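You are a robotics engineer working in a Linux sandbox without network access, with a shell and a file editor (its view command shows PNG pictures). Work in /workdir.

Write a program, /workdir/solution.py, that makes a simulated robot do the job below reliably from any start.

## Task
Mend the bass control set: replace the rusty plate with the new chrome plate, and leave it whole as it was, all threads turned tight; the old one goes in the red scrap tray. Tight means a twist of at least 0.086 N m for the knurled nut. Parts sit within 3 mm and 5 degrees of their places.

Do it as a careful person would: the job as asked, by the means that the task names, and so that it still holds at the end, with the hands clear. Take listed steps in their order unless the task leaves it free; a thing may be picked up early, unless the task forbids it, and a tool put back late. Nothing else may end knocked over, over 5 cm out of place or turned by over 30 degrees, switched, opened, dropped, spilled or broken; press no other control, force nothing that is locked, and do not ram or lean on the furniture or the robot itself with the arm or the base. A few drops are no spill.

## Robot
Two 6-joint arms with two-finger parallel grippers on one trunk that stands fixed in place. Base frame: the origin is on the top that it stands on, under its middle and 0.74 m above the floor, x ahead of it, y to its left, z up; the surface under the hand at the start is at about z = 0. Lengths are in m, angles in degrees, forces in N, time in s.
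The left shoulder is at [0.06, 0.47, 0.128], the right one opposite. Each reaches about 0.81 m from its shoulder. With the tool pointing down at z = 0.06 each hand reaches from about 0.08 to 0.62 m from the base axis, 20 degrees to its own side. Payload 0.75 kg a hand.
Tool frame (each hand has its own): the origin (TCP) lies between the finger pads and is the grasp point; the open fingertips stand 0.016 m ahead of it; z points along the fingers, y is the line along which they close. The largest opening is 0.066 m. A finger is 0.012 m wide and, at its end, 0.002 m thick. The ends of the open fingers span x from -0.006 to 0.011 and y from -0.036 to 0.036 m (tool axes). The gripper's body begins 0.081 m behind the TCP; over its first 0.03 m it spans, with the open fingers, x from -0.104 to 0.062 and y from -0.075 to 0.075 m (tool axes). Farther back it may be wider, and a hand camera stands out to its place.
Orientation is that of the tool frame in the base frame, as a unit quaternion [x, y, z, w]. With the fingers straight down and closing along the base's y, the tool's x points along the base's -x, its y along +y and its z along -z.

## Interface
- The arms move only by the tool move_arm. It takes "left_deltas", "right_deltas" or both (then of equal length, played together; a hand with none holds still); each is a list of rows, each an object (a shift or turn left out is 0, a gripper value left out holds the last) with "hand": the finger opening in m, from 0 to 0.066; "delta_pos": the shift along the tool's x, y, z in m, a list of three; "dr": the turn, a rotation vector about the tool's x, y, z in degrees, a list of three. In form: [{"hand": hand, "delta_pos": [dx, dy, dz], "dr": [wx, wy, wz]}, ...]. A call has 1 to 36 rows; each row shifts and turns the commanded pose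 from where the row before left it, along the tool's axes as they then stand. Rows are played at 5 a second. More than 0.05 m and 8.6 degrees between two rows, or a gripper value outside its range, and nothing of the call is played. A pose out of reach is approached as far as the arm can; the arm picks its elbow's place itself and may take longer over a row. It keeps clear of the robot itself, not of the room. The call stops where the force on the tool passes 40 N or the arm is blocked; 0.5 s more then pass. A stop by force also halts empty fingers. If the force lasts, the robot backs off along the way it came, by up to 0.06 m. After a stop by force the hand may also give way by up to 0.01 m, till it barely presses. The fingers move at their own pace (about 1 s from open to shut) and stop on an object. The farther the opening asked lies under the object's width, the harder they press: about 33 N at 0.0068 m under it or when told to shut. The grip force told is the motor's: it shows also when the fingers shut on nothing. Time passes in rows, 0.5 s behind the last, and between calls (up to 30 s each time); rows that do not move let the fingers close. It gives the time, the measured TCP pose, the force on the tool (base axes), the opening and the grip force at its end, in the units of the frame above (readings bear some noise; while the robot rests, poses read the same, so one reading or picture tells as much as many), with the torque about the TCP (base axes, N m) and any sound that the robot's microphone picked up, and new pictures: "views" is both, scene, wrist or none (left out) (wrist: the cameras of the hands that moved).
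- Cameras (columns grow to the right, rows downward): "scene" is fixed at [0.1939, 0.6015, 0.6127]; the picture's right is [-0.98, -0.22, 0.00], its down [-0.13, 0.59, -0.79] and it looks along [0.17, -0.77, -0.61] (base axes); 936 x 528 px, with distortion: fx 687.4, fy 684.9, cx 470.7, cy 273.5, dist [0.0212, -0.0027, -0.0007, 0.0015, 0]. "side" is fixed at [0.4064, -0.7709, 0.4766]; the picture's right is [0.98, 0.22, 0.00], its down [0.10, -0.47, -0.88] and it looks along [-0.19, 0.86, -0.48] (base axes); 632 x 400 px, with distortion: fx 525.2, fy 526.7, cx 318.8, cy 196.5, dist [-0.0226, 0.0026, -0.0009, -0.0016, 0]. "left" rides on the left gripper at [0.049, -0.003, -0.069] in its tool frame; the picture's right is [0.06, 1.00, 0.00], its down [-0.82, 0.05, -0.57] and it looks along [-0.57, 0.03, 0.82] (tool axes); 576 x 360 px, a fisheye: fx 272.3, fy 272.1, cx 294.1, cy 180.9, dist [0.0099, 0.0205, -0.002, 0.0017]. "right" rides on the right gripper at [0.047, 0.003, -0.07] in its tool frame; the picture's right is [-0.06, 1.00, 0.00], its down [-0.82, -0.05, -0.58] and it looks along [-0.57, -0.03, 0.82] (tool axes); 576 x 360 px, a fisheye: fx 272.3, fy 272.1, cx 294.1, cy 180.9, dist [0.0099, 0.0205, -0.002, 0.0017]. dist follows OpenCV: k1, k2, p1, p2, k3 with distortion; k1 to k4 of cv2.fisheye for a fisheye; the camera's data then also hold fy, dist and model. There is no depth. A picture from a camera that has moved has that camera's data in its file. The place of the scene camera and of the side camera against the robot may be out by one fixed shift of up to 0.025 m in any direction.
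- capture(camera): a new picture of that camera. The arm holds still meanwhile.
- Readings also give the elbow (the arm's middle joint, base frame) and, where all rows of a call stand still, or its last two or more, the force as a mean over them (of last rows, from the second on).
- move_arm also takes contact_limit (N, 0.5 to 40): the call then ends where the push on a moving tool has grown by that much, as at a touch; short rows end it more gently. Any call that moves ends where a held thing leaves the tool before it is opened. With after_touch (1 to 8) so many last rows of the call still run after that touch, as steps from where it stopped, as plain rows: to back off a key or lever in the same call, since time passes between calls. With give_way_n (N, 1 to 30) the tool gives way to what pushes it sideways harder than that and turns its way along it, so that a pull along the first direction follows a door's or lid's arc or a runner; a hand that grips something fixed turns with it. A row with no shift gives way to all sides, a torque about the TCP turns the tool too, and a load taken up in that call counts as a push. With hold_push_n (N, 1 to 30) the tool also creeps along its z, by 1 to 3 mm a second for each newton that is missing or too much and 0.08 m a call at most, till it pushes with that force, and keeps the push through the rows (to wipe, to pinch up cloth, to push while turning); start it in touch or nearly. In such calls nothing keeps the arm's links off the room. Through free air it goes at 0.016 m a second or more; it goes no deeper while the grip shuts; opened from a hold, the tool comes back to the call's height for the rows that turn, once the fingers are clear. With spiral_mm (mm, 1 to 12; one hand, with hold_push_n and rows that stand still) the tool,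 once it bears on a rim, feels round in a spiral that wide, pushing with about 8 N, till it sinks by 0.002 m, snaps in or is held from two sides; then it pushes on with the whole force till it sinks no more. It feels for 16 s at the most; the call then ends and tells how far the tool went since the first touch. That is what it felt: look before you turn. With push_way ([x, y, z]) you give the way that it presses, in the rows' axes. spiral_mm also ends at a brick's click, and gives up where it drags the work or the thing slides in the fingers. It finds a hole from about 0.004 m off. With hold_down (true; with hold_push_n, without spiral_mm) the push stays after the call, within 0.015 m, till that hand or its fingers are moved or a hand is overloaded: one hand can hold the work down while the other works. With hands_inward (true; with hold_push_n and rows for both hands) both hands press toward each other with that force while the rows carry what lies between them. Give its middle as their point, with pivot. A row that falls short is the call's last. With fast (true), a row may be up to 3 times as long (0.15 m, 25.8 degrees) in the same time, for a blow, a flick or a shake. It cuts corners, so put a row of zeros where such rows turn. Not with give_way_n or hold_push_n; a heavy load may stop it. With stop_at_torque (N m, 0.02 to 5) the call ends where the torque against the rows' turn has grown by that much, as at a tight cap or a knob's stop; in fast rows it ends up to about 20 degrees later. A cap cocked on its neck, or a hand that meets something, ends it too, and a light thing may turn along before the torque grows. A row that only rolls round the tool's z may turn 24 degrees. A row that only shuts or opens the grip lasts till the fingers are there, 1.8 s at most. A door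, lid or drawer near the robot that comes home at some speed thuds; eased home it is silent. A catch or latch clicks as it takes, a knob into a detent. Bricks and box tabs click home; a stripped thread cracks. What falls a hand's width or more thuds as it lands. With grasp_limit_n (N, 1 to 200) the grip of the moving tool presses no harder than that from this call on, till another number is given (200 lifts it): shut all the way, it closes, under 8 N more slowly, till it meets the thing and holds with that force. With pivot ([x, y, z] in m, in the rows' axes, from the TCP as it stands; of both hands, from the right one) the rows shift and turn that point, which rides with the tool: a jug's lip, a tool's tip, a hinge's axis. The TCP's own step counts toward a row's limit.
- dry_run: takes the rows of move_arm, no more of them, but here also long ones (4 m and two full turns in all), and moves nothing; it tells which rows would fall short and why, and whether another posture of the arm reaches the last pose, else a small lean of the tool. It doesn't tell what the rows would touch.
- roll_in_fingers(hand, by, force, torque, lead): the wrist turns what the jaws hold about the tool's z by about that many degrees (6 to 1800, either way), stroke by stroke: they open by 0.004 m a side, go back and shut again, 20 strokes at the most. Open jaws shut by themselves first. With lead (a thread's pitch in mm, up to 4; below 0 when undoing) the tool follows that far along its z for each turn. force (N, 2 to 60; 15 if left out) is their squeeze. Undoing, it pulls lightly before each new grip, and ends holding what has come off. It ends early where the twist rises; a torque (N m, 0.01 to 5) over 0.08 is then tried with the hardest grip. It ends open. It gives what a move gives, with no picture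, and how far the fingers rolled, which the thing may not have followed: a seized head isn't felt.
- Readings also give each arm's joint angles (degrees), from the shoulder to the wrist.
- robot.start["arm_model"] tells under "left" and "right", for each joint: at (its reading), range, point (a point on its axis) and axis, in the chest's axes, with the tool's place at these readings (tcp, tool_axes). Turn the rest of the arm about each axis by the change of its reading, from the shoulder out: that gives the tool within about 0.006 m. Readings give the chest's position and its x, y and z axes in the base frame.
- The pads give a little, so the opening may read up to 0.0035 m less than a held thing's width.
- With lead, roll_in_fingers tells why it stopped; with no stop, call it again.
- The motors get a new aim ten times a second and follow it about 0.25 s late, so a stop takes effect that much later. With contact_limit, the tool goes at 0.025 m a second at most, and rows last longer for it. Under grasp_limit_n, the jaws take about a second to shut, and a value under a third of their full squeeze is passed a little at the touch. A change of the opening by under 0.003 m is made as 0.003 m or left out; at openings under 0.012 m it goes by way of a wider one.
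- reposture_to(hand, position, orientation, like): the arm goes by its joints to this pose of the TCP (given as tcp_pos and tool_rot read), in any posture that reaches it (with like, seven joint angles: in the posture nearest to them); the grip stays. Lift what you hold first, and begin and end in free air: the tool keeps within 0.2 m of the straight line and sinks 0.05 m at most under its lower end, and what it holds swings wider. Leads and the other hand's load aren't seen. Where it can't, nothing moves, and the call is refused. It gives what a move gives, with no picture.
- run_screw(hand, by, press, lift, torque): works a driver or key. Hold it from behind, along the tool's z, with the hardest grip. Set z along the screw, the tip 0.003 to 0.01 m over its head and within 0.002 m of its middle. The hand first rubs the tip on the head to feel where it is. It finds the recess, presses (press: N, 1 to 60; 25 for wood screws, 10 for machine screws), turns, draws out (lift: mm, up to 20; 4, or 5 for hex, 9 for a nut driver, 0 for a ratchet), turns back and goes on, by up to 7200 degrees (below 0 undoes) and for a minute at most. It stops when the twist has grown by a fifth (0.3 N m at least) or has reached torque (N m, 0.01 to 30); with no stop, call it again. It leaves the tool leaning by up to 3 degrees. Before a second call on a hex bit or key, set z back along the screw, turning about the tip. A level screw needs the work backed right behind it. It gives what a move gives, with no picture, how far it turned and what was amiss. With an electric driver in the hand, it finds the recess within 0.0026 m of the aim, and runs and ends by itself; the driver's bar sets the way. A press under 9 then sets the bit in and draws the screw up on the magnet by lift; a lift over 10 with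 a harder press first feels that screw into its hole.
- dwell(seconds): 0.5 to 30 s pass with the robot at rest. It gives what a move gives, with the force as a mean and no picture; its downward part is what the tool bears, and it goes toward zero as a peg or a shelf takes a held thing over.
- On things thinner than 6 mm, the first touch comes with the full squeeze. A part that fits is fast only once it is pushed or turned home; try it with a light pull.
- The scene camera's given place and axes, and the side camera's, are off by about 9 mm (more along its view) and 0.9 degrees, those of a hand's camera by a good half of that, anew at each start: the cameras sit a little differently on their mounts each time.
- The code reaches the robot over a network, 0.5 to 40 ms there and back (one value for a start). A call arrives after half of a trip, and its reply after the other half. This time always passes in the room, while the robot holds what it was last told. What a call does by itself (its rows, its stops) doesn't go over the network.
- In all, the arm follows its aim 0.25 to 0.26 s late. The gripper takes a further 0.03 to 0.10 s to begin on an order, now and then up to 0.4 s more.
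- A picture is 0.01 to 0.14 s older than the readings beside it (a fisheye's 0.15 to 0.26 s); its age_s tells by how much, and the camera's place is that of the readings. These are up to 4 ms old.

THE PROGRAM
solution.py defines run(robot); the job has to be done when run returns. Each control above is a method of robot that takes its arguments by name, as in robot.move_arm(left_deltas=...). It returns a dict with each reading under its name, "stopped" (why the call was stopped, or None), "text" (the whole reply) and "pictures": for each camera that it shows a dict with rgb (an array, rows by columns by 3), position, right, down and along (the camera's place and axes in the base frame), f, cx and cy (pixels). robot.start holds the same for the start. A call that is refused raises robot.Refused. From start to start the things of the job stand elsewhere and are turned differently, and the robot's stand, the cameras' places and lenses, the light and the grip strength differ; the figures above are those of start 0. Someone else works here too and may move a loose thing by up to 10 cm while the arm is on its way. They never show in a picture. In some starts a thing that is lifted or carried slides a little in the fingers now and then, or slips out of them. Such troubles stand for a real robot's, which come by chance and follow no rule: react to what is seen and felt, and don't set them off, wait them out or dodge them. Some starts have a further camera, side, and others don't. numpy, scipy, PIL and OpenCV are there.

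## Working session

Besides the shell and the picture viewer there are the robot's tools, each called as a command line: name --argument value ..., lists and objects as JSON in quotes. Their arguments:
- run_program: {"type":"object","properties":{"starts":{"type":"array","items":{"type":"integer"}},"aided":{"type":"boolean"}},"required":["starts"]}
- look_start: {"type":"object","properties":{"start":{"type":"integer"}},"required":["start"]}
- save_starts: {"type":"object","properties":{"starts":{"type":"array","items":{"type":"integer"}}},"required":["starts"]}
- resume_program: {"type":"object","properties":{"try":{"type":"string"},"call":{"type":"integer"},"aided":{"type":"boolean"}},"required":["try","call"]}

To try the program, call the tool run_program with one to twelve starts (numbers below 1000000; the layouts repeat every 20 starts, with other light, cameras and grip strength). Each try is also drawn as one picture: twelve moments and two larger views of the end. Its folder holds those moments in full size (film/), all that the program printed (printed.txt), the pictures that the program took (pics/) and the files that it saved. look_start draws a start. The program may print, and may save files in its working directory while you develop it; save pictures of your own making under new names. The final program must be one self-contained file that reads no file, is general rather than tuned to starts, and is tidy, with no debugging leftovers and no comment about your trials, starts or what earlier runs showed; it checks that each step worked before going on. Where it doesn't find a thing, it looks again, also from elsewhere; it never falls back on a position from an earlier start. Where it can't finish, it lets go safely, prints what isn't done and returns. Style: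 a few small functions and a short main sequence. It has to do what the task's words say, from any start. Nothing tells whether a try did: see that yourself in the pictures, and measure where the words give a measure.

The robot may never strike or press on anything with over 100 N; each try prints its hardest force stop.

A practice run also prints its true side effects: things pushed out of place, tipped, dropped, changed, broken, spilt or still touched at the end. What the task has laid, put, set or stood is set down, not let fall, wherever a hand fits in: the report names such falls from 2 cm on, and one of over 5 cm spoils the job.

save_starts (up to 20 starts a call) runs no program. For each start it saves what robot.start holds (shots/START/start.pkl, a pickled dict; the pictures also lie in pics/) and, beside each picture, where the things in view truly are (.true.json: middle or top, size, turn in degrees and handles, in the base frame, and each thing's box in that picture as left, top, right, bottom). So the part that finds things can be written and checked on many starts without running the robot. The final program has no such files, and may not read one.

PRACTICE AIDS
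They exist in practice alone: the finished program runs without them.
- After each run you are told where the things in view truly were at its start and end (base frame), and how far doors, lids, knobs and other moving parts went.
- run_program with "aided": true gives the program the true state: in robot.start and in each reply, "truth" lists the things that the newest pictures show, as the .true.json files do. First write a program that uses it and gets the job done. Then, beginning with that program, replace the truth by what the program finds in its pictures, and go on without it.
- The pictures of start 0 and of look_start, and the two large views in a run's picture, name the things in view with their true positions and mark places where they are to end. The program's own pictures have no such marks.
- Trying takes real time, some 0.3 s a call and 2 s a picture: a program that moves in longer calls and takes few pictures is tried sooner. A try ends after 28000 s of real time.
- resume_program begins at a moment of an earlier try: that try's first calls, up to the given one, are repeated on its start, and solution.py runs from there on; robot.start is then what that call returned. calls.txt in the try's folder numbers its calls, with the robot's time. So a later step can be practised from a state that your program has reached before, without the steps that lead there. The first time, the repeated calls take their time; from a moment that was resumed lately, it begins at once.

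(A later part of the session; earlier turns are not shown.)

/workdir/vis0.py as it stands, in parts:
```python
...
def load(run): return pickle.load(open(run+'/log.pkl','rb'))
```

run_program --starts '[39,35,40,41]'

```text
start 39: the program ran to its end; ended at 2009 s after 2151 calls; force stops 0; side effects: none; picture: runs/038_start39/film.png
truly, at the start (base frame, m): chrome plate middle [0.144, 0.181, 0.019], turned 5.0 degrees; knurled nut middle [0.266, 0.062, 0.039], turned -90.0 degrees; dome knob middle [0.266, 0.062, 0.053], turned -90.0 degrees; knurled nut middle [0.266, 0.01, 0.039], turned -90.0 degrees; dome knob middle [0.266, 0.01, 0.053], turned -90.0 degrees; knurled nut middle [0.266, -0.042, 0.039], turned -90.0 degrees; dome knob middle [0.266, -0.042, 0.053], turned -90.0 degrees; rusty plate middle [0.266, 0.01, 0.035], turned -90.0 degrees; red scrap tray top [0.217, -0.156, 0.004], turned -120.0 degrees; scrap tray middle [0.217, -0.156, 0.014], turned -120.0 degrees; leaflet middle [0.48, 0.039, 0.133], turned -84.0 degrees; plate rest middle [0.144, 0.181, 0.009], turned -85.0 degrees; keeper bar middle [0.306, -0.43, 0.018], turned -90.0 degrees; keeper bar middle [0.251, -0.43, 0.018], turned -90.0 degrees; ribbed board middle [0.251, -0.43, 0.007], turned -90.0 degrees; ferrite bar middle [0.196, -0.43, 0.018], turned -90.0 degrees
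truly, at the end (base frame, m): chrome plate middle [0.266, 0.011, 0.035], turned -91.0 degrees; knurled nut middle [0.266, 0.062, 0.039], turned 156.0 degrees; dome knob middle [0.266, 0.062, 0.053], turned -90.0 degrees; knurled nut middle [0.266, 0.01, 0.039], turned 146.0 degrees; dome knob middle [0.266, 0.01, 0.053], turned -89.0 degrees; knurled nut middle [0.266, -0.042, 0.039], turned 121.0 degrees; dome knob middle [0.266, -0.042, 0.053], turned -90.0 degrees; rusty plate middle [0.22, -0.156, 0.005], turned -31.0 degrees; red scrap tray top [0.217, -0.156, 0.004], turned -120.0 degrees; keeper bar middle [0.251, -0.43, 0.018], turned -90.0 degrees; keeper bar middle [0.306, -0.43, 0.018], turned -90.0 degrees; ferrite bar middle [0.196, -0.43, 0.018], turned -90.0 degrees; ribbed board middle [0.251, -0.43, 0.007], turned -90.0 degrees; scrap tray middle [0.217, -0.156, 0.014], turned -120.0 degrees; plate rest middle [0.144, 0.181, 0.009], turned -85.0 degrees; pickup shell middle [0.311, -0.61, 0.011], turned -90.0 degrees
The chrome plate is fitted, its nuts are tight, the knobs are on and the rusty plate is in the tray.
calls 2151 real 913

start 35: the program ran to its end; ended at 2081 s after 2204 calls; force stops 0; side effects: none; picture: runs/038_start35/film.png
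truly, at the start (base frame, m): chrome plate middle [0.31, 0.283, 0.019], turned -35.0 degrees; knurled nut middle [0.366, 0.112, 0.039], turned -90.0 degrees; dome knob middle [0.366, 0.112, 0.053], turned -90.0 degrees; knurled nut middle [0.366, 0.06, 0.039], turned -90.0 degrees; dome knob middle [0.366, 0.06, 0.053], turned -90.0 degrees; knurled nut middle [0.366, 0.008, 0.039], turned -90.0 degrees; dome knob middle [0.366, 0.008, 0.053], turned -90.0 degrees; rusty plate middle [0.366, 0.06, 0.035], turned -90.0 degrees; red scrap tray top [0.34, -0.166, 0.004], turned -90.0 degrees; scrap tray middle [0.34, -0.166, 0.014], turned -90.0 degrees; plate rest middle [0.31, 0.283, 0.009], turned -125.0 degrees; leaflet middle [0.602, 0.089, 0.133], turned -89.0 degrees; keeper bar middle [0.351, -0.38, 0.018], turned -90.0 degrees; ferrite bar middle [0.296, -0.38, 0.018], turned -90.0 degrees; keeper bar middle [0.406, -0.38, 0.018], turned -90.0 degrees; ribbed board middle [0.351, -0.38, 0.007], turned -90.0 degrees
truly, at the end (base frame, m): chrome plate middle [0.366, 0.061, 0.035], turned -90.0 degrees; knurled nut middle [0.366, 0.112, 0.039], turned 160.0 degrees; dome knob middle [0.366, 0.112, 0.053], turned -90.0 degrees; knurled nut middle [0.366, 0.06, 0.039], turned 170.0 degrees; dome knob middle [0.366, 0.06, 0.053], turned -90.0 degrees; knurled nut middle [0.366, 0.008, 0.039], turned 167.0 degrees; dome knob middle [0.366, 0.008, 0.053], turned -90.0 degrees; rusty plate middle [0.341, -0.164, 0.005], turned -179.0 degrees; red scrap tray top [0.341, -0.168, 0.004], turned -90.0 degrees; ferrite bar middle [0.296, -0.38, 0.018], turned -90.0 degrees; keeper bar middle [0.351, -0.38, 0.018], turned -90.0 degrees; ribbed board middle [0.351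, -0.38, 0.007], turned -90.0 degrees; plate rest middle [0.309, 0.282, 0.009], turned -125.0 degrees; keeper bar middle [0.406, -0.38, 0.018], turned -90.0 degrees; pickup base middle [0.291, -0.56, 0.023], turned -90.0 degrees; pickup shell middle [0.411, -0.56, 0.011], turned -90.0 degrees
The chrome plate is fitted, its nuts are tight, the knobs are on and the rusty plate is in the tray.
calls 2204 real 942

start 40: the program ran to its end; ended at 2247 s after 2375 calls; force stops 0; side effects: none; picture: runs/038_start40/film.png
truly, at the start (base frame, m): chrome plate middle [0.268, 0.137, 0.019], turned -23.0 degrees; knurled nut middle [0.366, 0.012, 0.039], turned -90.0 degrees; dome knob middle [0.366, 0.012, 0.053], turned -90.0 degrees; knurled nut middle [0.366, -0.04, 0.039], turned -90.0 degrees; dome knob middle [0.366, -0.04, 0.053], turned -90.0 degrees; knurled nut middle [0.366, -0.092, 0.039], turned -90.0 degrees; dome knob middle [0.366, -0.092, 0.053], turned -90.0 degrees; rusty plate middle [0.366, -0.04, 0.035], turned -90.0 degrees; red scrap tray top [0.318, -0.256, 0.004], turned -88.0 degrees; plate rest middle [0.268, 0.137, 0.009], turned -113.0 degrees; scrap tray middle [0.318, -0.256, 0.014], turned -88.0 degrees; leaflet middle [0.608, 0.036, 0.133], turned -94.0 degrees; ferrite bar middle [0.296, -0.48, 0.018], turned -90.0 degrees; keeper bar middle [0.351, -0.48, 0.018], turned -90.0 degrees; ribbed board middle [0.351, -0.48, 0.007], turned -90.0 degrees; keeper bar middle [0.406, -0.48, 0.018], turned -90.0 degrees
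truly, at the end (base frame, m): chrome plate middle [0.366, -0.04, 0.035], turned -90.0 degrees; knurled nut middle [0.366, 0.012, 0.039], turned 144.0 degrees; dome knob middle [0.366, 0.012, 0.053], turned -89.0 degrees; knurled nut middle [0.366, -0.04, 0.039], turned 112.0 degrees; dome knob middle [0.366, -0.04, 0.053], turned -89.0 degrees; knurled nut middle [0.366, -0.092, 0.039], turned 136.0 degrees; dome knob middle [0.366, -0.092, 0.053], turned -89.0 degrees; rusty plate middle [0.319, -0.253, 0.005], turned -179.0 degrees; red scrap tray top [0.319, -0.258, 0.004], turned -89.0 degrees; ferrite bar middle [0.296, -0.48, 0.018], turned -90.0 degrees; keeper bar middle [0.351, -0.48, 0.018], turned -90.0 degrees; scrap tray middle [0.319, -0.258, 0.014], turned -89.0 degrees; ribbed board middle [0.351, -0.48, 0.007], turned -90.0 degrees; keeper bar middle [0.406, -0.48, 0.018], turned -90.0 degrees; plate rest middle [0.268, 0.137, 0.009], turned -112.0 degrees; pickup base middle [0.291, -0.66, 0.023], turned -90.0 degrees
The chrome plate is fitted, its nuts are tight, the knobs are on and the rusty plate is in the tray.
calls 2375 real 1000

start 41: the program ran to its end; ended at 2058 s after 2141 calls; force stops 0; side effects: none; picture: runs/038_start41/film.png
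truly, at the start (base frame, m): chrome plate middle [0.405, 0.202, 0.019], turned 32.0 degrees; knurled nut middle [0.316, 0.062, 0.039], turned -90.0 degrees; dome knob middle [0.316, 0.062, 0.053], turned -90.0 degrees; knurled nut middle [0.316, 0.01, 0.039], turned -90.0 degrees; dome knob middle [0.316, 0.01, 0.053], turned -90.0 degrees; knurled nut middle [0.316, -0.042, 0.039], turned -90.0 degrees; dome knob middle [0.316, -0.042, 0.053], turned -90.0 degrees; rusty plate middle [0.316, 0.01, 0.035], turned -90.0 degrees; red scrap tray top [0.223, -0.042, 0.004], turned 5.0 degrees; leaflet middle [0.492, -0.111, 0.133], turned -82.0 degrees; plate rest middle [0.405, 0.202, 0.009], turned -58.0 degrees; scrap tray middle [0.223, -0.042, 0.014], turned 5.0 degrees; keeper bar middle [0.356, -0.43, 0.018], turned -90.0 degrees; keeper bar middle [0.301, -0.43, 0.018], turned -90.0 degrees; ribbed board middle [0.301, -0.43, 0.007], turned -90.0 degrees; ferrite bar middle [0.246, -0.43, 0.018], turned -90.0 degrees
truly, at the end (base frame, m): chrome plate middle [0.316, 0.011, 0.035], turned -90.0 degrees; knurled nut middle [0.316, 0.062, 0.039], turned 157.0 degrees; dome knob middle [0.316, 0.062, 0.053], turned -90.0 degrees; knurled nut middle [0.316, 0.01, 0.039], turned 158.0 degrees; dome knob middle [0.316, 0.01, 0.053], turned -90.0 degrees; knurled nut middle [0.316, -0.042, 0.039], turned 143.0 degrees; dome knob middle [0.316, -0.042, 0.053], turned -90.0 degrees; rusty plate middle [0.224, -0.045, 0.005], turned -84.0 degrees; red scrap tray top [0.224, -0.045, 0.004], turned 5.0 degrees; ferrite bar middle [0.246, -0.43, 0.018], turned -90.0 degrees; keeper bar middle [0.301, -0.43, 0.018], turned -90.0 degrees; ribbed board middle [0.301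, -0.43, 0.007], turned -90.0 degrees; keeper bar middle [0.356, -0.43, 0.018], turned -90.0 degrees; pickup base middle [0.241, -0.61, 0.023], turned -90.0 degrees; plate rest middle [0.405, 0.202, 0.009], turned -58.0 degrees; pickup shell middle [0.361, -0.61, 0.011], turned -90.0 degrees
The chrome plate is fitted, its nuts are tight, the knobs are on and the rusty plate is in the tray.
calls 2141 real 911
```

```bash
cd /workdir && grep -n "roll\|>> fit_nut\|>> tighten\|>> start_nut\|touch" runs/036_start22/trace.txt | awk '/fit_nut/{c++} c==2' | cut -c1-150 | head -120
```

```text
315:1237 >> fit_nut nut67.1
325:1275       touch 1.2
330:1299     >> start_nut nut67.1
334:1306         roll -81 tz -0.15 j 137 l tip [368.7  67.6  80.2] F [ 5. -5.  1.] w 14.6
339:1338       touch 3.7
340:1339       roll 270 tz 0.18 j -130 l tip [371.2  64.4  45.2] F [ 6. -8.  8.] w 14.6
342:1357   >> tighten_nut nut67.1
348:1380     touch 0.6
351:1399     roll 270 tz 0.18 j -129 l tip [368.8  64.5  39.1] F [ 6. -8.  5.] w 14.6
353:1404     roll 270 tz 0.21 j -130 l tip [370.8  66.5  35.7] F [ 10. -14.   0.] w 14.6
355:1409     roll 270 tz 0.17 j -130 l tip [371.1  66.3  35.7] F [  8. -13.   1.] w 14.6
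357:1414     roll 270 tz 0.16 j -130 l tip [368.9  66.8  36.5] F [  8. -12.   1.] w 14.6
359:1419     roll 270 tz 0.16 j -130 l tip [370.7  66.5  35.8] F [ 10. -14.  -1.] w 14.6
361:1424     roll 270 tz 0.13 j -130 l tip [368.9  66.8  36. ] F [  7. -12.   0.] w 14.6
363:1429     roll 10 tz 0.22 j 128 l tip [371.3  67.2  37.4] F [ 3. -6. -0.] w 14.6
364:1430     roll 10 tz 0.16 j 118 l tip [371.5  67.1  37.3] F [  6. -10.   0.] w 14.6
365:1431     roll 10 tz 0.21 j 109 l tip [371.5  66.9  37.3] F [ 4. -6.  1.] w 14.6
366:1432     roll 10 tz 0.17 j 98 l tip [371.6  67.   37.5] F [-2.  1. -3.] w 14.6
367:1433     roll 10 tz 0.14 j 88 l tip [371.7  66.9  37.4] F [-1.  2. -2.] w 14.6
368:1434     roll 10 tz 0.18 j 78 l tip [371.8  66.6  37.4] F [-2.  2. -4.] w 14.6
369:1435     roll 10 tz 0.16 j 68 l tip [371.8  66.4  37.5] F [-2.  2. -5.] w 14.6
370:1436     roll 10 tz 0.16 j 58 l tip [371.6  66.2  37.3] F [-1. -0. -3.] w 14.6
371:1437     roll 10 tz 0.17 j 49 l tip [371.9  66.2  37.5] F [-4.  4. -5.] w 14.6
372:1438     roll 10 tz 0.16 j 38 l tip [371.7  65.9  37.6] F [-5.  3. -3.] w 14.6
373:1439     roll 10 tz 0.16 j 29 l tip [371.7  65.9  37.5] F [ 2. -3. -1.] w 14.6
374:1440     roll 10 tz 0.16 j 19 l tip [371.6  65.8  37.5] F [ 1. -4. -2.] w 14.6
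375:1441     roll 10 tz 0.13 j 9 l tip [371.4  65.7  37.4] F [ 1. -1. -1.] w 14.6
376:1442     roll 10 tz 0.09 j 0 l tip [371.3  65.7  37.4] F [-4.  6. -5.] w 14.6
377:1443     roll 10 tz 0.11 j -10 l tip [371.3  65.7  37.4] F [ 1. -2. -1.] w 14.6
378:1444     roll 10 tz 0.12 j -20 l tip [371.6  65.5  37.3] F [-2.  1. -1.] w 14.6
379:1445     roll 10 tz 0.13 j -30 l tip [371.   65.7  37.4] F [-1.  1. -1.] w 14.6
380:1446     roll 10 tz 0.16 j -40 l tip [370.7  65.6  37.4] F [-2.  1. -2.] w 14.6
381:1447     roll 10 tz 0.09 j -50 l tip [370.8  65.6  37.4] F [-4.  3. -3.] w 14.6
382:1448     roll 10 tz 0.13 j -60 l tip [370.7  65.7  37.4] F [ 5. -8.  0.] w 14.6
383:1449     roll 10 tz 0.15 j -70 l tip [370.6  65.9  37.4] F [  8. -13.   0.] w 14.6
384:1450     roll 10 tz 0.09 j -80 l tip [370.6  66.1  37.4] F [  8. -12.   0.] w 14.6
385:1451     roll 10 tz 0.14 j -90 l tip [370.5  66.2  37.4] F [  7. -12.   1.] w 14.6
386:1452     roll 10 tz 0.14 j -100 l tip [370.3  66.3  37.5] F [  7. -11.   0.] w 14.6
387:1453     roll 10 tz 0.15 j -110 l tip [370.4  66.2  37.4] F [  8. -12.  -0.] w 14.6
388:1454     roll 10 tz 0.13 j -120 l tip [370.4  66.6  37.4] F [  8. -12.  -0.] w 14.6
389:1455     roll 10 tz 0.11 j -131 l tip [370.5  66.7  37.2] F [  6. -10.  -0.] w 14.6
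391:1460     roll 10 tz 0.17 j 129 l tip [371.1  66.8  37.2] F [ 3. -4.  0.] w 14.6
392:1461     roll 10 tz 0.13 j 118 l tip [371.2  66.8  36.9] F [ 6. -9. -0.] w 14.6
393:1462     roll 10 tz 0.21 j 109 l tip [371.3  66.7  37. ] F [-1.  1. -3.] w 14.6
394:1463     roll 10 tz 0.21 j 99 l tip [371.2  66.5  37.1] F [-1.  1. -3.] w 14.6
395:1464     roll 10 tz 0.20 j 89 l tip [371.2  66.5  37.1] F [-5.  6. -4.] w 14.6
396:1465     roll 10 tz 0.20 j 79 l tip [371.5  66.4  37.4] F [ 1. -1. -4.] w 14.6
397:1466     roll 10 tz 0.15 j 69 l tip [371.6  66.4  37.2] F [-6.  6. -5.] w 14.6
398:1467     roll 10 tz 0.16 j 59 l tip [371.5  66.3  37.1] F [-3.  3. -3.] w 14.6
399:1468     roll 10 tz 0.23 j 49 l tip [371.6  66.4  37.1] F [ 1. -2. -3.] w 14.6
400:1469     roll 10 tz 0.15 j 39 l tip [371.4  66.4  37.1] F [-5.  5. -5.] w 14.6
401:1470     roll 10 tz 0.13 j 29 l tip [371.4  66.2  37.3] F [-7.  6. -4.] w 14.6
402:1471     roll 10 tz 0.18 j 19 l tip [371.3  66.2  37.3] F [ 1. -3. -2.] w 14.6
403:1472     roll 10 tz 0.11 j 9 l tip [371.2  65.8  37.2] F [-4.  4. -3.] w 14.6
404:1473     roll 10 tz 0.13 j 0 l tip [371.1  65.9  37.2] F [ 2. -5. -0.] w 14.6
405:1474     roll 10 tz 0.11 j -10 l tip [371.1  65.9  37.2] F [ 3. -4. -0.] w 14.6
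406:1475     roll 10 tz 0.14 j -20 l tip [371.1  65.9  37.3] F [ 1. -3. -2.] w 14.6
407:1476     roll 10 tz 0.15 j -30 l tip [370.9  66.1  37.2] F [-2.  2. -2.] w 14.6
408:1477     roll 10 tz 0.10 j -40 l tip [370.7  66.   37.1] F [-2.  1. -3.] w 14.6
409:1478     roll 10 tz 0.14 j -50 l tip [370.7  66.   37.1] F [ 1. -4. -0.] w 14.6
410:1479     roll 10 tz 0.11 j -60 l tip [370.6  66.1  37.5] F [  7. -10.  -1.] w 14.6
411:1480     roll 10 tz 0.14 j -70 l tip [370.5  66.1  37.4] F [  7. -11.   0.] w 14.6
412:1481     roll 10 tz 0.14 j -80 l tip [370.8  66.2  37. ] F [  9. -14.   0.] w 14.6
413:1482     roll 10 tz 0.12 j -90 l tip [370.7  66.3  37. ] F [  9. -15.  -0.] w 14.6
414:1483     roll 10 tz 0.12 j -100 l tip [370.6  66.3  37.2] F [  9. -13.  -0.] w 14.6
415:1484     roll 10 tz 0.14 j -110 l tip [370.5  66.3  37.1] F [  7. -12.   0.] w 14.6
416:1485     roll 10 tz 0.12 j -120 l tip [370.7  66.5  37.1] F [  7. -11.   0.] w 14.6
417:1486     roll 10 tz 0.17 j -130 l tip [370.9  66.6  37.1] F [ 10. -15.   1.] w 14.6
418:1487     roll 10 tz 0.12 j -140 l tip [370.9  66.6  37. ] F [  8. -13.   0.] w 14.6
420:1492     roll 10 tz 0.14 j 128 l tip [371.2  67.2  38.5] F [  6. -10.   0.] w 14.8
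421:1493     roll 10 tz 0.15 j 119 l tip [371.5  67.4  38.4] F [ 2. -3. -0.] w 14.6
422:1494     roll 10 tz 0.14 j 108 l tip [371.6  67.3  38.4] F [0. 0. 1.] w 14.6
423:1495     roll 10 tz 0.19 j 99 l tip [371.7  66.8  38.5] F [-0. -1. -0.] w 14.6
424:1496     roll 10 tz 0.18 j 88 l tip [371.8  66.8  38.5] F [-2.  2. -1.] w 14.6
425:1497     roll 10 tz 0.17 j 79 l tip [371.8  66.7  38.6] F [-5.  5. -3.] w 14.6
426:1498     roll 10 tz 0.17 j 69 l tip [371.9  66.5  38.6] F [-6.  6. -3.] w 14.6
427:1499     roll 10 tz 0.18 j 59 l tip [372.   66.3  38.6] F [-3.  2. -3.] w 14.6
428:1500     roll 10 tz 0.10 j 49 l tip [372.   66.2  38.3] F [-4.  6. -3.] w 14.6
429:1501     roll 10 tz 0.19 j 39 l tip [371.9  65.9  38.3] F [-2.  3. -2.] w 14.6
430:1502     roll 10 tz 0.14 j 29 l tip [371.9  65.9  38.4] F [-5.  6. -2.] w 14.6
431:1503     roll 10 tz 0.14 j 19 l tip [371.9  65.7  38.8] F [-5.  6. -2.] w 14.6
432:1504     roll 10 tz 0.11 j 9 l tip [371.7  65.6  38.8] F [-4.  5. -0.] w 14.6
433:1505     roll 10 tz 0.12 j 0 l tip [371.5  65.7  38.4] F [-5.  5. -1.] w 14.6
434:1506     roll 10 tz 0.11 j -10 l tip [371.3  65.5  38.5] F [-5.  5. -1.] w 14.6
435:1507     roll 10 tz 0.12 j -20 l tip [371.2  65.6  38.7] F [-3.  5. -1.] w 14.6
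436:1508     roll 10 tz 0.15 j -30 l tip [371.2  65.4  38.2] F [-4.  3. -1.] w 14.6
437:1509     roll 10 tz 0.11 j -40 l tip [370.8  65.5  38.5] F [-0. -0. -0.] w 14.6
438:1510     roll 10 tz 0.11 j -50 l tip [370.8  65.6  38.5] F [ 3. -7.  1.] w 14.6
439:1511     roll 10 tz 0.15 j -60 l tip [370.5  65.6  38.5] F [ 4. -8.  0.] w 14.6
440:1512     roll 10 tz 0.15 j -70 l tip [370.4  65.8  38.5] F [ 4. -6. -0.] w 14.6
441:1513     roll 10 tz 0.21 j -80 l tip [370.3  66.   38.5] F [  6. -11.   2.] w 14.6
442:1514     roll 10 tz 0.13 j -90 l tip [370.2  66.1  38.4] F [  9. -13.   2.] w 14.6
443:1515     roll 10 tz 0.15 j -100 l tip [370.2  66.2  38.5] F [ 2. -3.  0.] w 14.6
444:1516     roll 10 tz 0.14 j -110 l tip [370.5  66.2  38.4] F [  7. -12.   3.] w 14.6
445:1517     roll 10 tz 0.20 j -120 l tip [370.4  66.3  38.2] F [  7. -13.   2.] w 14.6
446:1518     roll 10 tz 0.17 j -130 l tip [370.1  66.4  38.5] F [  7. -12.   3.] w 14.6
447:1519     roll 10 tz 0.24 j -140 l tip [370.3  66.7  38.2] F [  8. -11.   2.] w 14.6
449:1524     roll 10 tz 0.21 j 129 l tip [371.1  66.7  38.5] F [  8. -11.   1.] w 14.6
450:1525     roll 10 tz 0.28 j 119 l tip [371.2  66.8  38.6] F [ 2. -4.  1.] w 14.6
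451:1526     roll 10 tz 0.39 j 109 l tip [371.4  66.8  38.6] F [ 1. -2.  0.] w 14.6
```

View /workdir/runs/038_start39/film.png

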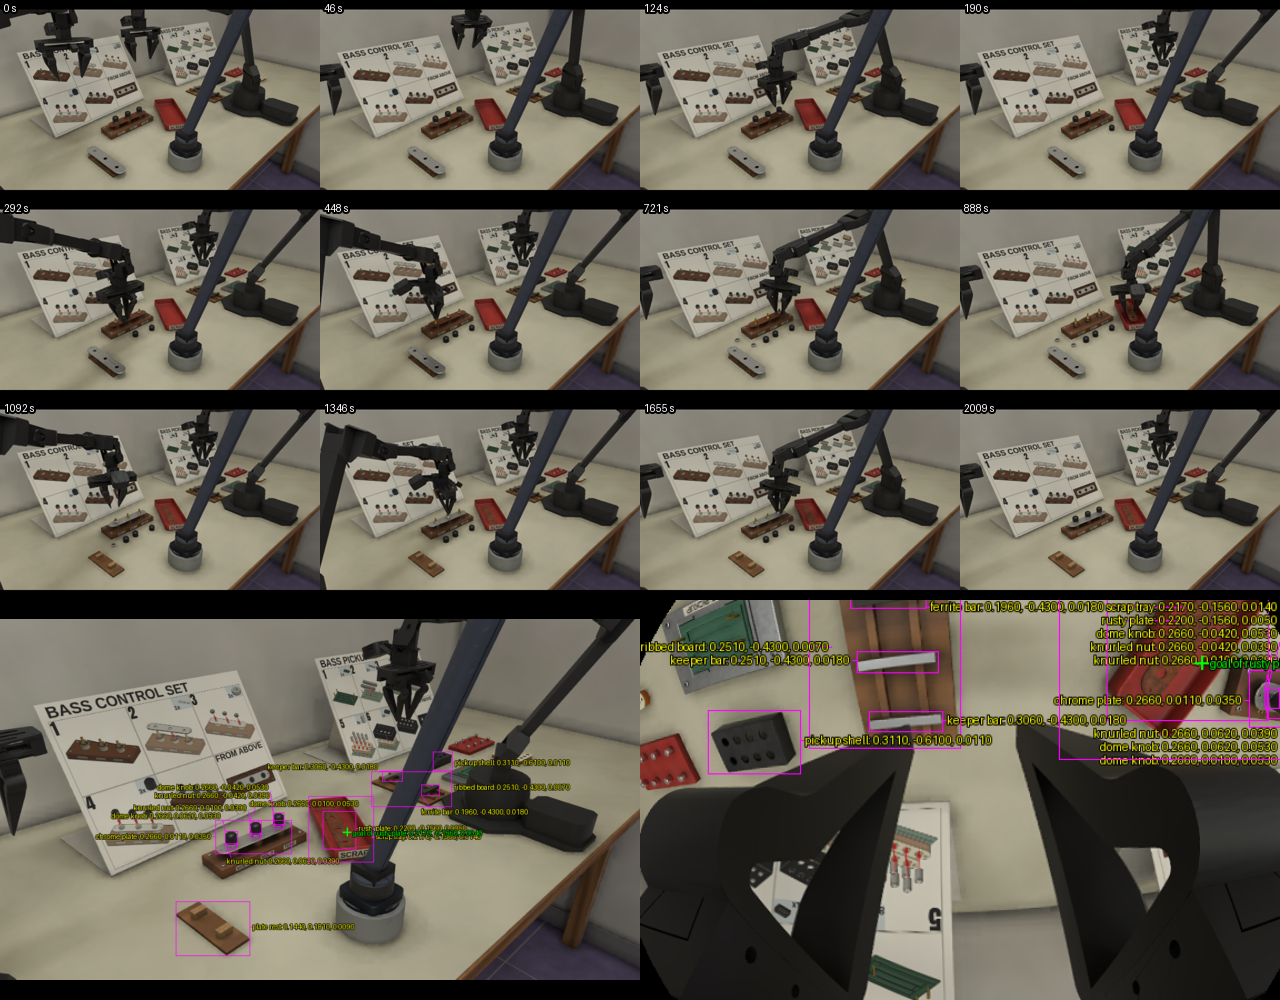

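```bash
cd /workdir && grep -n -B12 -A25 "slipped" runs/036_start35/trace.txt | cut -c1-190 | head -70; grep -c "" runs/038_start35/trace.txt; grep -n "!!\|left the" runs/038_*/trace.txt | cut -c1-200; cat exp/x4.py; cat t_log.py
```

```text
207- 905       find chrome plate r30 [307.5 283.    0. ] [ 0.   0.  57.6] d [-2. -2.] s 0.92
208- 908     fit_outline [308.7 282.4  16.1] [   0.2   -0.2 -123.7] d [ 1.2 -0.6 -1.9 -0.  -0.2 -1.2] q 0.96
209- 908     correct l [ 0.1  1.1 -0.5  1.2 -2.   0.   1. ]
210- 921     glide True miss [-0.7  0.8  0.7  0.  -0.1  0.2] l tip [308.  283.1  41.7] F [ 1. -2.  4.] w 45.6
211- 923     fit_outline [308.1 283.7  18. ] [   0.4   -0.4 -123.1] d [-0.5  1.3 -0.  -0.1 -0.4  0.6] q 0.97
212- 923     correct l [ 0.4  1.  -0.5  1.4 -1.6 -0.   1. ]
213- 932     glide True miss [-0.8  0.6 -0.2  0.5  0.6  0.2] l tip [307.2 284.4  10.8] F [-2.  0.  3.] w 45.6
214- 937     grasp True l tip [307.3 284.5  10.7] F [-0. -1.  1.] w 31.0
215- 946     glide True miss [-1.1  0.9  0.6  0.6  1.  -0.1] l tip [305.9 285.5  26.4] F [-0.  0. -7.] w 31.0
216- 948     fit_outline [2.  0.1 8.7] [-0.9 -1.  90. ] d [-1.   0.1 -0.3  0.1 -1.2 -0. ] q 0.88
217- 948   >> seat_chrome_plate chrome plate63.0
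218- 950     [move_arm] stopped in row 5 (left hand): the held thing left the tool; the commanded pose is now the measured one
219: 950     !! seat_chrome_plate Trouble('the chrome plate slipped out of the fingers')
220- 950 >> back_off
221- 966   glide True miss [-1.1  0.7  0.9  0.5  0.8 -0.1] l tip [304.  286.8 119.1] F [-1.  1. -5.] w 9.9
222- 966 >> fit_chrome_plate
223- 966   >> pick_up_plate chrome plate63.0
224- 966     >> choose_plate_grip
225- 971     >> hover
226- 976       find chrome plate r30 [314.4 279.3   0. ] [  -0.    -0.  -125.9] d [ 8. -6.] s 0.51
227- 981       find chrome plate r30 [314.4 279.3   0. ] [  -0.    -0.  -125.9] d [0. 0.] s 0.77
228- 984     fit_outline [311.3 280.8   7.2] [   0.3   -0.3 -125. ] d [-3.2  1.4  7.2 -0.1 -0.3  0.9] q 0.63
229- 984     correct l [ 1.   0.8 -7.7  1.5 -1.2  0.   1. ]
230-1000     glide True miss [ 0.4 -0.6  0.1 -0.1 -0.1  0.1] l tip [311.7 280.2  23. ] F [ 2. -1.  3.] w 45.9
231-1002     fit_outline [308.2 284.7  10.4] [   0.     0.  -124.4] d [-3.1  3.9 10.4  0.   0.   0.6] q 0.99
232-1002     correct l [  1.    0.8 -18.1   1.5  -1.2   0.    1. ]
233-1010     glide True miss [ 0.7  0.5 -0.4  0.  -0.1  0.2] l tip [308.9 285.2  -7.4] F [ 1. -1.  3.] w 45.9
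234-1015     grasp True l tip [308.5 285.7  -7.8] F [-2.  0. -1.] w 31.0
235-1024     glide True miss [-1.4  0.8  0.   0.7  1.  -0.1] l tip [306.8 286.7   7.2] F [-0. -0. -5.] w 31.0
236-1026     fit_outline [2.7 0.1 8.2] [-0.3 -0.  90. ] d [-0.3  0.1 -0.8 -0.2 -0.2  0. ] q 0.88
237-1026   >> seat_chrome_plate chrome plate63.0
238-1029     >> approach
239-1033       fit_base [33 32 47] d [-1.1 -0.2 16.6  0.2 -0.9 -0.2]
240-1033       correct l [-0.2  0.6 -1.6  1.6 -2.1 -0.   1.2]
241-1037       fit_base [10 32 33] d [ 0.2  0.2 -0.2 -0.   0.  -0.1]
242-1037       correct l [ 0.   0.8 -1.8  1.6 -2.1 -0.   1.3]
243-1039     fit_outline [2.3 0.  8. ] [-0.3 -0.1 90.1] d [-0.3 -0.1 -0.1  0.1 -0.   0.1] q 0.46
244-1050     glide True miss [-0.2  0.2 -0.4 -0.5 -0.5 -0.1] l tip [365.3  63.4  51.8] F [ 2. -4.  2.] w 31.0
569

def main(robot):
    bench=restore(robot,'024_start0',320); nut=bench.nuts[2]; arm=bench.nearest_arm(nut.seat)
    goal = upright_grip(raised(stroke_start(arm, nut.seat, -STROKE / 2), 0.002))
    arm.fingers(NUT_OPENING); approach(bench, goal); arm.glide(goal); arm.relax()
    def yaw():
        r=robot.capture(camera=arm.side); return sorted([(-t['centre'][1],t['yaw']) for t in r['truth'] if t['name']=='knurled nut' and t['centre'][2]>0.03])[0]
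    for rep in range(4):
        regrip(arm, nut, -STROKE / 2, 0.002); ts=[]
        print('at',yaw())
        for i in range(10): turn_nut(arm,-6); ts.append(arm['torque'][2])
        turn_nut(arm,-100-3*rep); print('undo',ts,yaw())
        regrip(arm, nut, STROKE / 2, 0.002); tw=[]
        for i in range(5): turn_nut(arm,10); tw.append(arm['torque'][2])
        print(tighten_stroke(arm,tw),tw,yaw())
import sys,pickle,numpy as np
from scipy.spatial.transform import Rotation as Rot
np.set_printoptions(precision=1,suppress=True,linewidth=200)
D=pickle.load(open(sys.argv[1]+'/log.pkl','rb')); a,b=int(sys.argv[2]),int(sys.argv[3])
h='left'
for l in D['log']:
    for s in ('left','right'):
        if s+'_deltas' in l['k']: h=s
    if not a<=l['n']<=b: continue
    r=l['r']
    if l['name']=='dry_run': continue
    if l['name']=='capture': print(l['n'],'capture',l['k']['camera'],l['arm']['error']*[1e3,1e3,1e3,1,1,1] if 'arm' in l else ''); continue
    R=Rot.from_quat(r[h+'_tool_rot']).as_matrix(); rows=l['k'].get(h+'_deltas',[])
    d=R@np.sum([x.get('delta_pos',[0,0,0]) for x in rows]+[[0,0,0]],axis=0); w=R@np.sum([x.get('dr',[0,0,0]) for x in rows]+[[0,0,0]],axis=0)
    print(l['n'],h[0],l['name'][:5],len(rows),'d',d*1000,'w',w if abs(w).max()>0.05 else '','p',np.array(r[h+'_tcp_pos'])*1000,'F',np.array(r.get(h+'_mean force',r[h+'_wrist_force'])),'tz',r[h+'_torque'][2],'o',r[h+'_gripper_width'])
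```

```bash
cd /workdir && python3 t_log.py runs/036_start35 944 953; python3 - <<'E'
import pickle
D=pickle.load(open('/workdir/runs/036_start35/log.pkl','rb'))
for l in D['log']:
    if l['n'] in (949,950,951): print(l['n'],l['name'],len(l['k'].get('left_deltas',[])),[x for x in l['r']['text'].split('\n') if not x.startswith(('right','chest','left_j'))])
E
grep -n "!!" runs/03[3-6]_*/trace.txt | cut -c1-170; cat runs/038_start35/calls.txt | sed -n 930,960p | cut -c1-150
```

```text
944 l move_ 1 d [-0.1  0.1  2.5] w  p [307.1 283.4  38.1] F [-1.6  0.2 -7.1] tz 0.01 o 0.031
945 l move_ 1 d [ 0.5 -0.3  2.5] w  p [307.5 283.2  40.5] F [-0.9  0.5 -7.2] tz 0.06 o 0.031
946 l move_ 1 d [ 0.  -0.   1.7] w  p [308.5 282.6  42.8] F [-0.5  0.  -7.2] tz 0.03 o 0.031
947 l dwell 0 d [0. 0. 0.] w  p [308.9 282.4  43.2] F [-1.1  0.5 -6.4] tz 0.03 o 0.031
948 capture left [ 0.4  1.  -0.5  1.4 -1.6 -0. ]
950 l move_ 5 d [ 1.1 -0.5 71.3] w  p [307.9 283.  114.7] F [ 0.7 -0.3  0.7] tz -0.02 o 0.0
951 l dwell 0 d [0. 0. 0.] w  p [307.9 283.1 114.6] F [ 0.3 -0.1  0.9] tz 0.01 o 0.0
952 l move_ 1 d [ 0.3 -0.2  0.6] w [-0.1 -0.1  0. ] p [307.9 283.1 114.6] F [-1.2  1.   0.3] tz -0.01 o 0.0
953 l dwell 0 d [0. 0. 0.] w  p [307.9 283.1 114.6] F [-1.   0.6 -0.4] tz -0.02 o 0.0
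949 dry_run 2 ['every row is in reach']
950 move_arm 5 ['time: 971.3', 'left_tcp_pos: [0.3079, 0.283, 0.1147]', 'left_tool_rot: [0.275, 0.961, -0.01, -0.025]', 'left_wrist_force: [0.7, -0.3, 0.7]', 'left_torque: [0.06, 0.04, -0.02]', 'left_gripper_width: 0.0', 'left_grasp_force: 25.8', 'left_elbow: [0.0939, 0.4461, 0.4311]', "left joints allow a turn about the tool's z of: [170.0, -170.0]", 'stopped in row 5 (left hand): the held thing left the tool; the commanded pose is now the measured one']
951 dwell 0 ['time: 972.4', 'left_tcp_pos: [0.3079, 0.2831, 0.1146]', 'left_tool_rot: [0.275, 0.961, -0.01, -0.025]', 'left_wrist_force: [0.0, -0.3, 1.2]', 'left_mean force: [0.27, -0.14, 0.86]', 'left_torque: [0.04, 0.02, 0.01]', 'left_gripper_width: 0.0', 'left_grasp_force: 25.1', 'left_elbow: [0.0939, 0.4461, 0.4311]']
runs/034_start10/trace.txt:82: 368     !! undo_nut Trouble('the nut is not between the fingers')
runs/034_start2/trace.txt:214: 942       !! approach Trouble('the set does not show where it should')
runs/034_start3/trace.txt:214: 932       !! approach Trouble('the set does not show where it should')
runs/034_start5/trace.txt:218: 930       !! approach Trouble('the set does not show where it should')
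runs/034_start6/trace.txt:499:1701     !! push_knob Trouble('the knob did not go over its shaft')
runs/034_start7/trace.txt:318:1144     !! pick_up Trouble('the fingers missed the nut')
runs/035_start22/trace.txt:590:2057       !! hover Trouble('the hand did not get over the knob')
runs/035_start22/trace.txt:609:2135     !! pick_up Trouble('the knob is no longer under the hand')
runs/035_start22/trace.txt:640:2273       !! hover Trouble('the hand did not get over the knob')
runs/035_start22/trace.txt:667:2386       !! hover Trouble('the hand did not get over the knob')
runs/035_start22/trace.txt:694:2485       !! hover Trouble('the hand did not get over the knob')
runs/035_start22/trace.txt:722:2602       !! hover Trouble('the hand did not get over the knob')
runs/035_start26/trace.txt:570:2059       !! hover Trouble('the hand did not get over the knob')
runs/035_start26/trace.txt:599:2184       !! hover Trouble('the hand did not get over the knob')
runs/035_start26/trace.txt:628:2311       !! hover Trouble('the hand did not get over the knob')
runs/035_start26/trace.txt:655:2424       !! hover Trouble('the hand did not get over the knob')
runs/035_start26/trace.txt:684:2550       !! hover Trouble('the hand did not get over the knob')
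runs/035_start26/trace.txt:711:2662       !! hover Trouble('the hand did not get over the knob')
runs/035_start27/trace.txt:249: 888     !! lift_rusty_plate Trouble('the rusty plate did not come off')
runs/036_start35/trace.txt:219: 950     !! seat_chrome_plate Trouble('the chrome plate slipped out of the fingers')
runs/036_start39/trace.txt:556:1900     !! pick_up Trouble('the knob is no longer under the hand')
runs/036_start39/trace.txt:582:1964     !! pick_up Trouble('the knob is out of reach')
runs/036_start39/trace.txt:605:2010     !! pick_up Trouble('the knob is out of reach')
runs/036_start39/trace.txt:629:2055     !! pick_up Trouble('the knob is out of reach')
runs/036_start39/trace.txt:652:2104     !! pick_up Trouble('the knob is out of reach')
runs/036_start39/trace.txt:677:2150     !! pick_up Trouble('the knob is out of reach')
930 957.5 s move_arm
931 958.2 s move_arm
932 959.0 s move_arm
933 959.7 s move_arm
934 960.4 s move_arm
935 961.4 s dwell
936 961.5 s capture
937 962.3 s move_arm
938 963.0 s move_arm
939 963.8 s move_arm
940 964.6 s move_arm
941 965.3 s move_arm
942 966.0 s move_arm
943 966.8 s move_arm
944 967.5 s move_arm
945 968.3 s move_arm
946 969.1 s move_arm
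947 970.2 s dwell
948 970.9 s move_arm
949 972.0 s dwell
950 972.8 s move_arm
951 974.1 s move_arm
952 974.8 s move_arm
953 975.6 s move_arm
954 976.3 s move_arm
955 977.0 s move_arm
956 977.8 s move_arm
957 978.5 s move_arm
958 979.2 s move_arm
959 980.0 s move_arm
960 980.7 s move_arm
```

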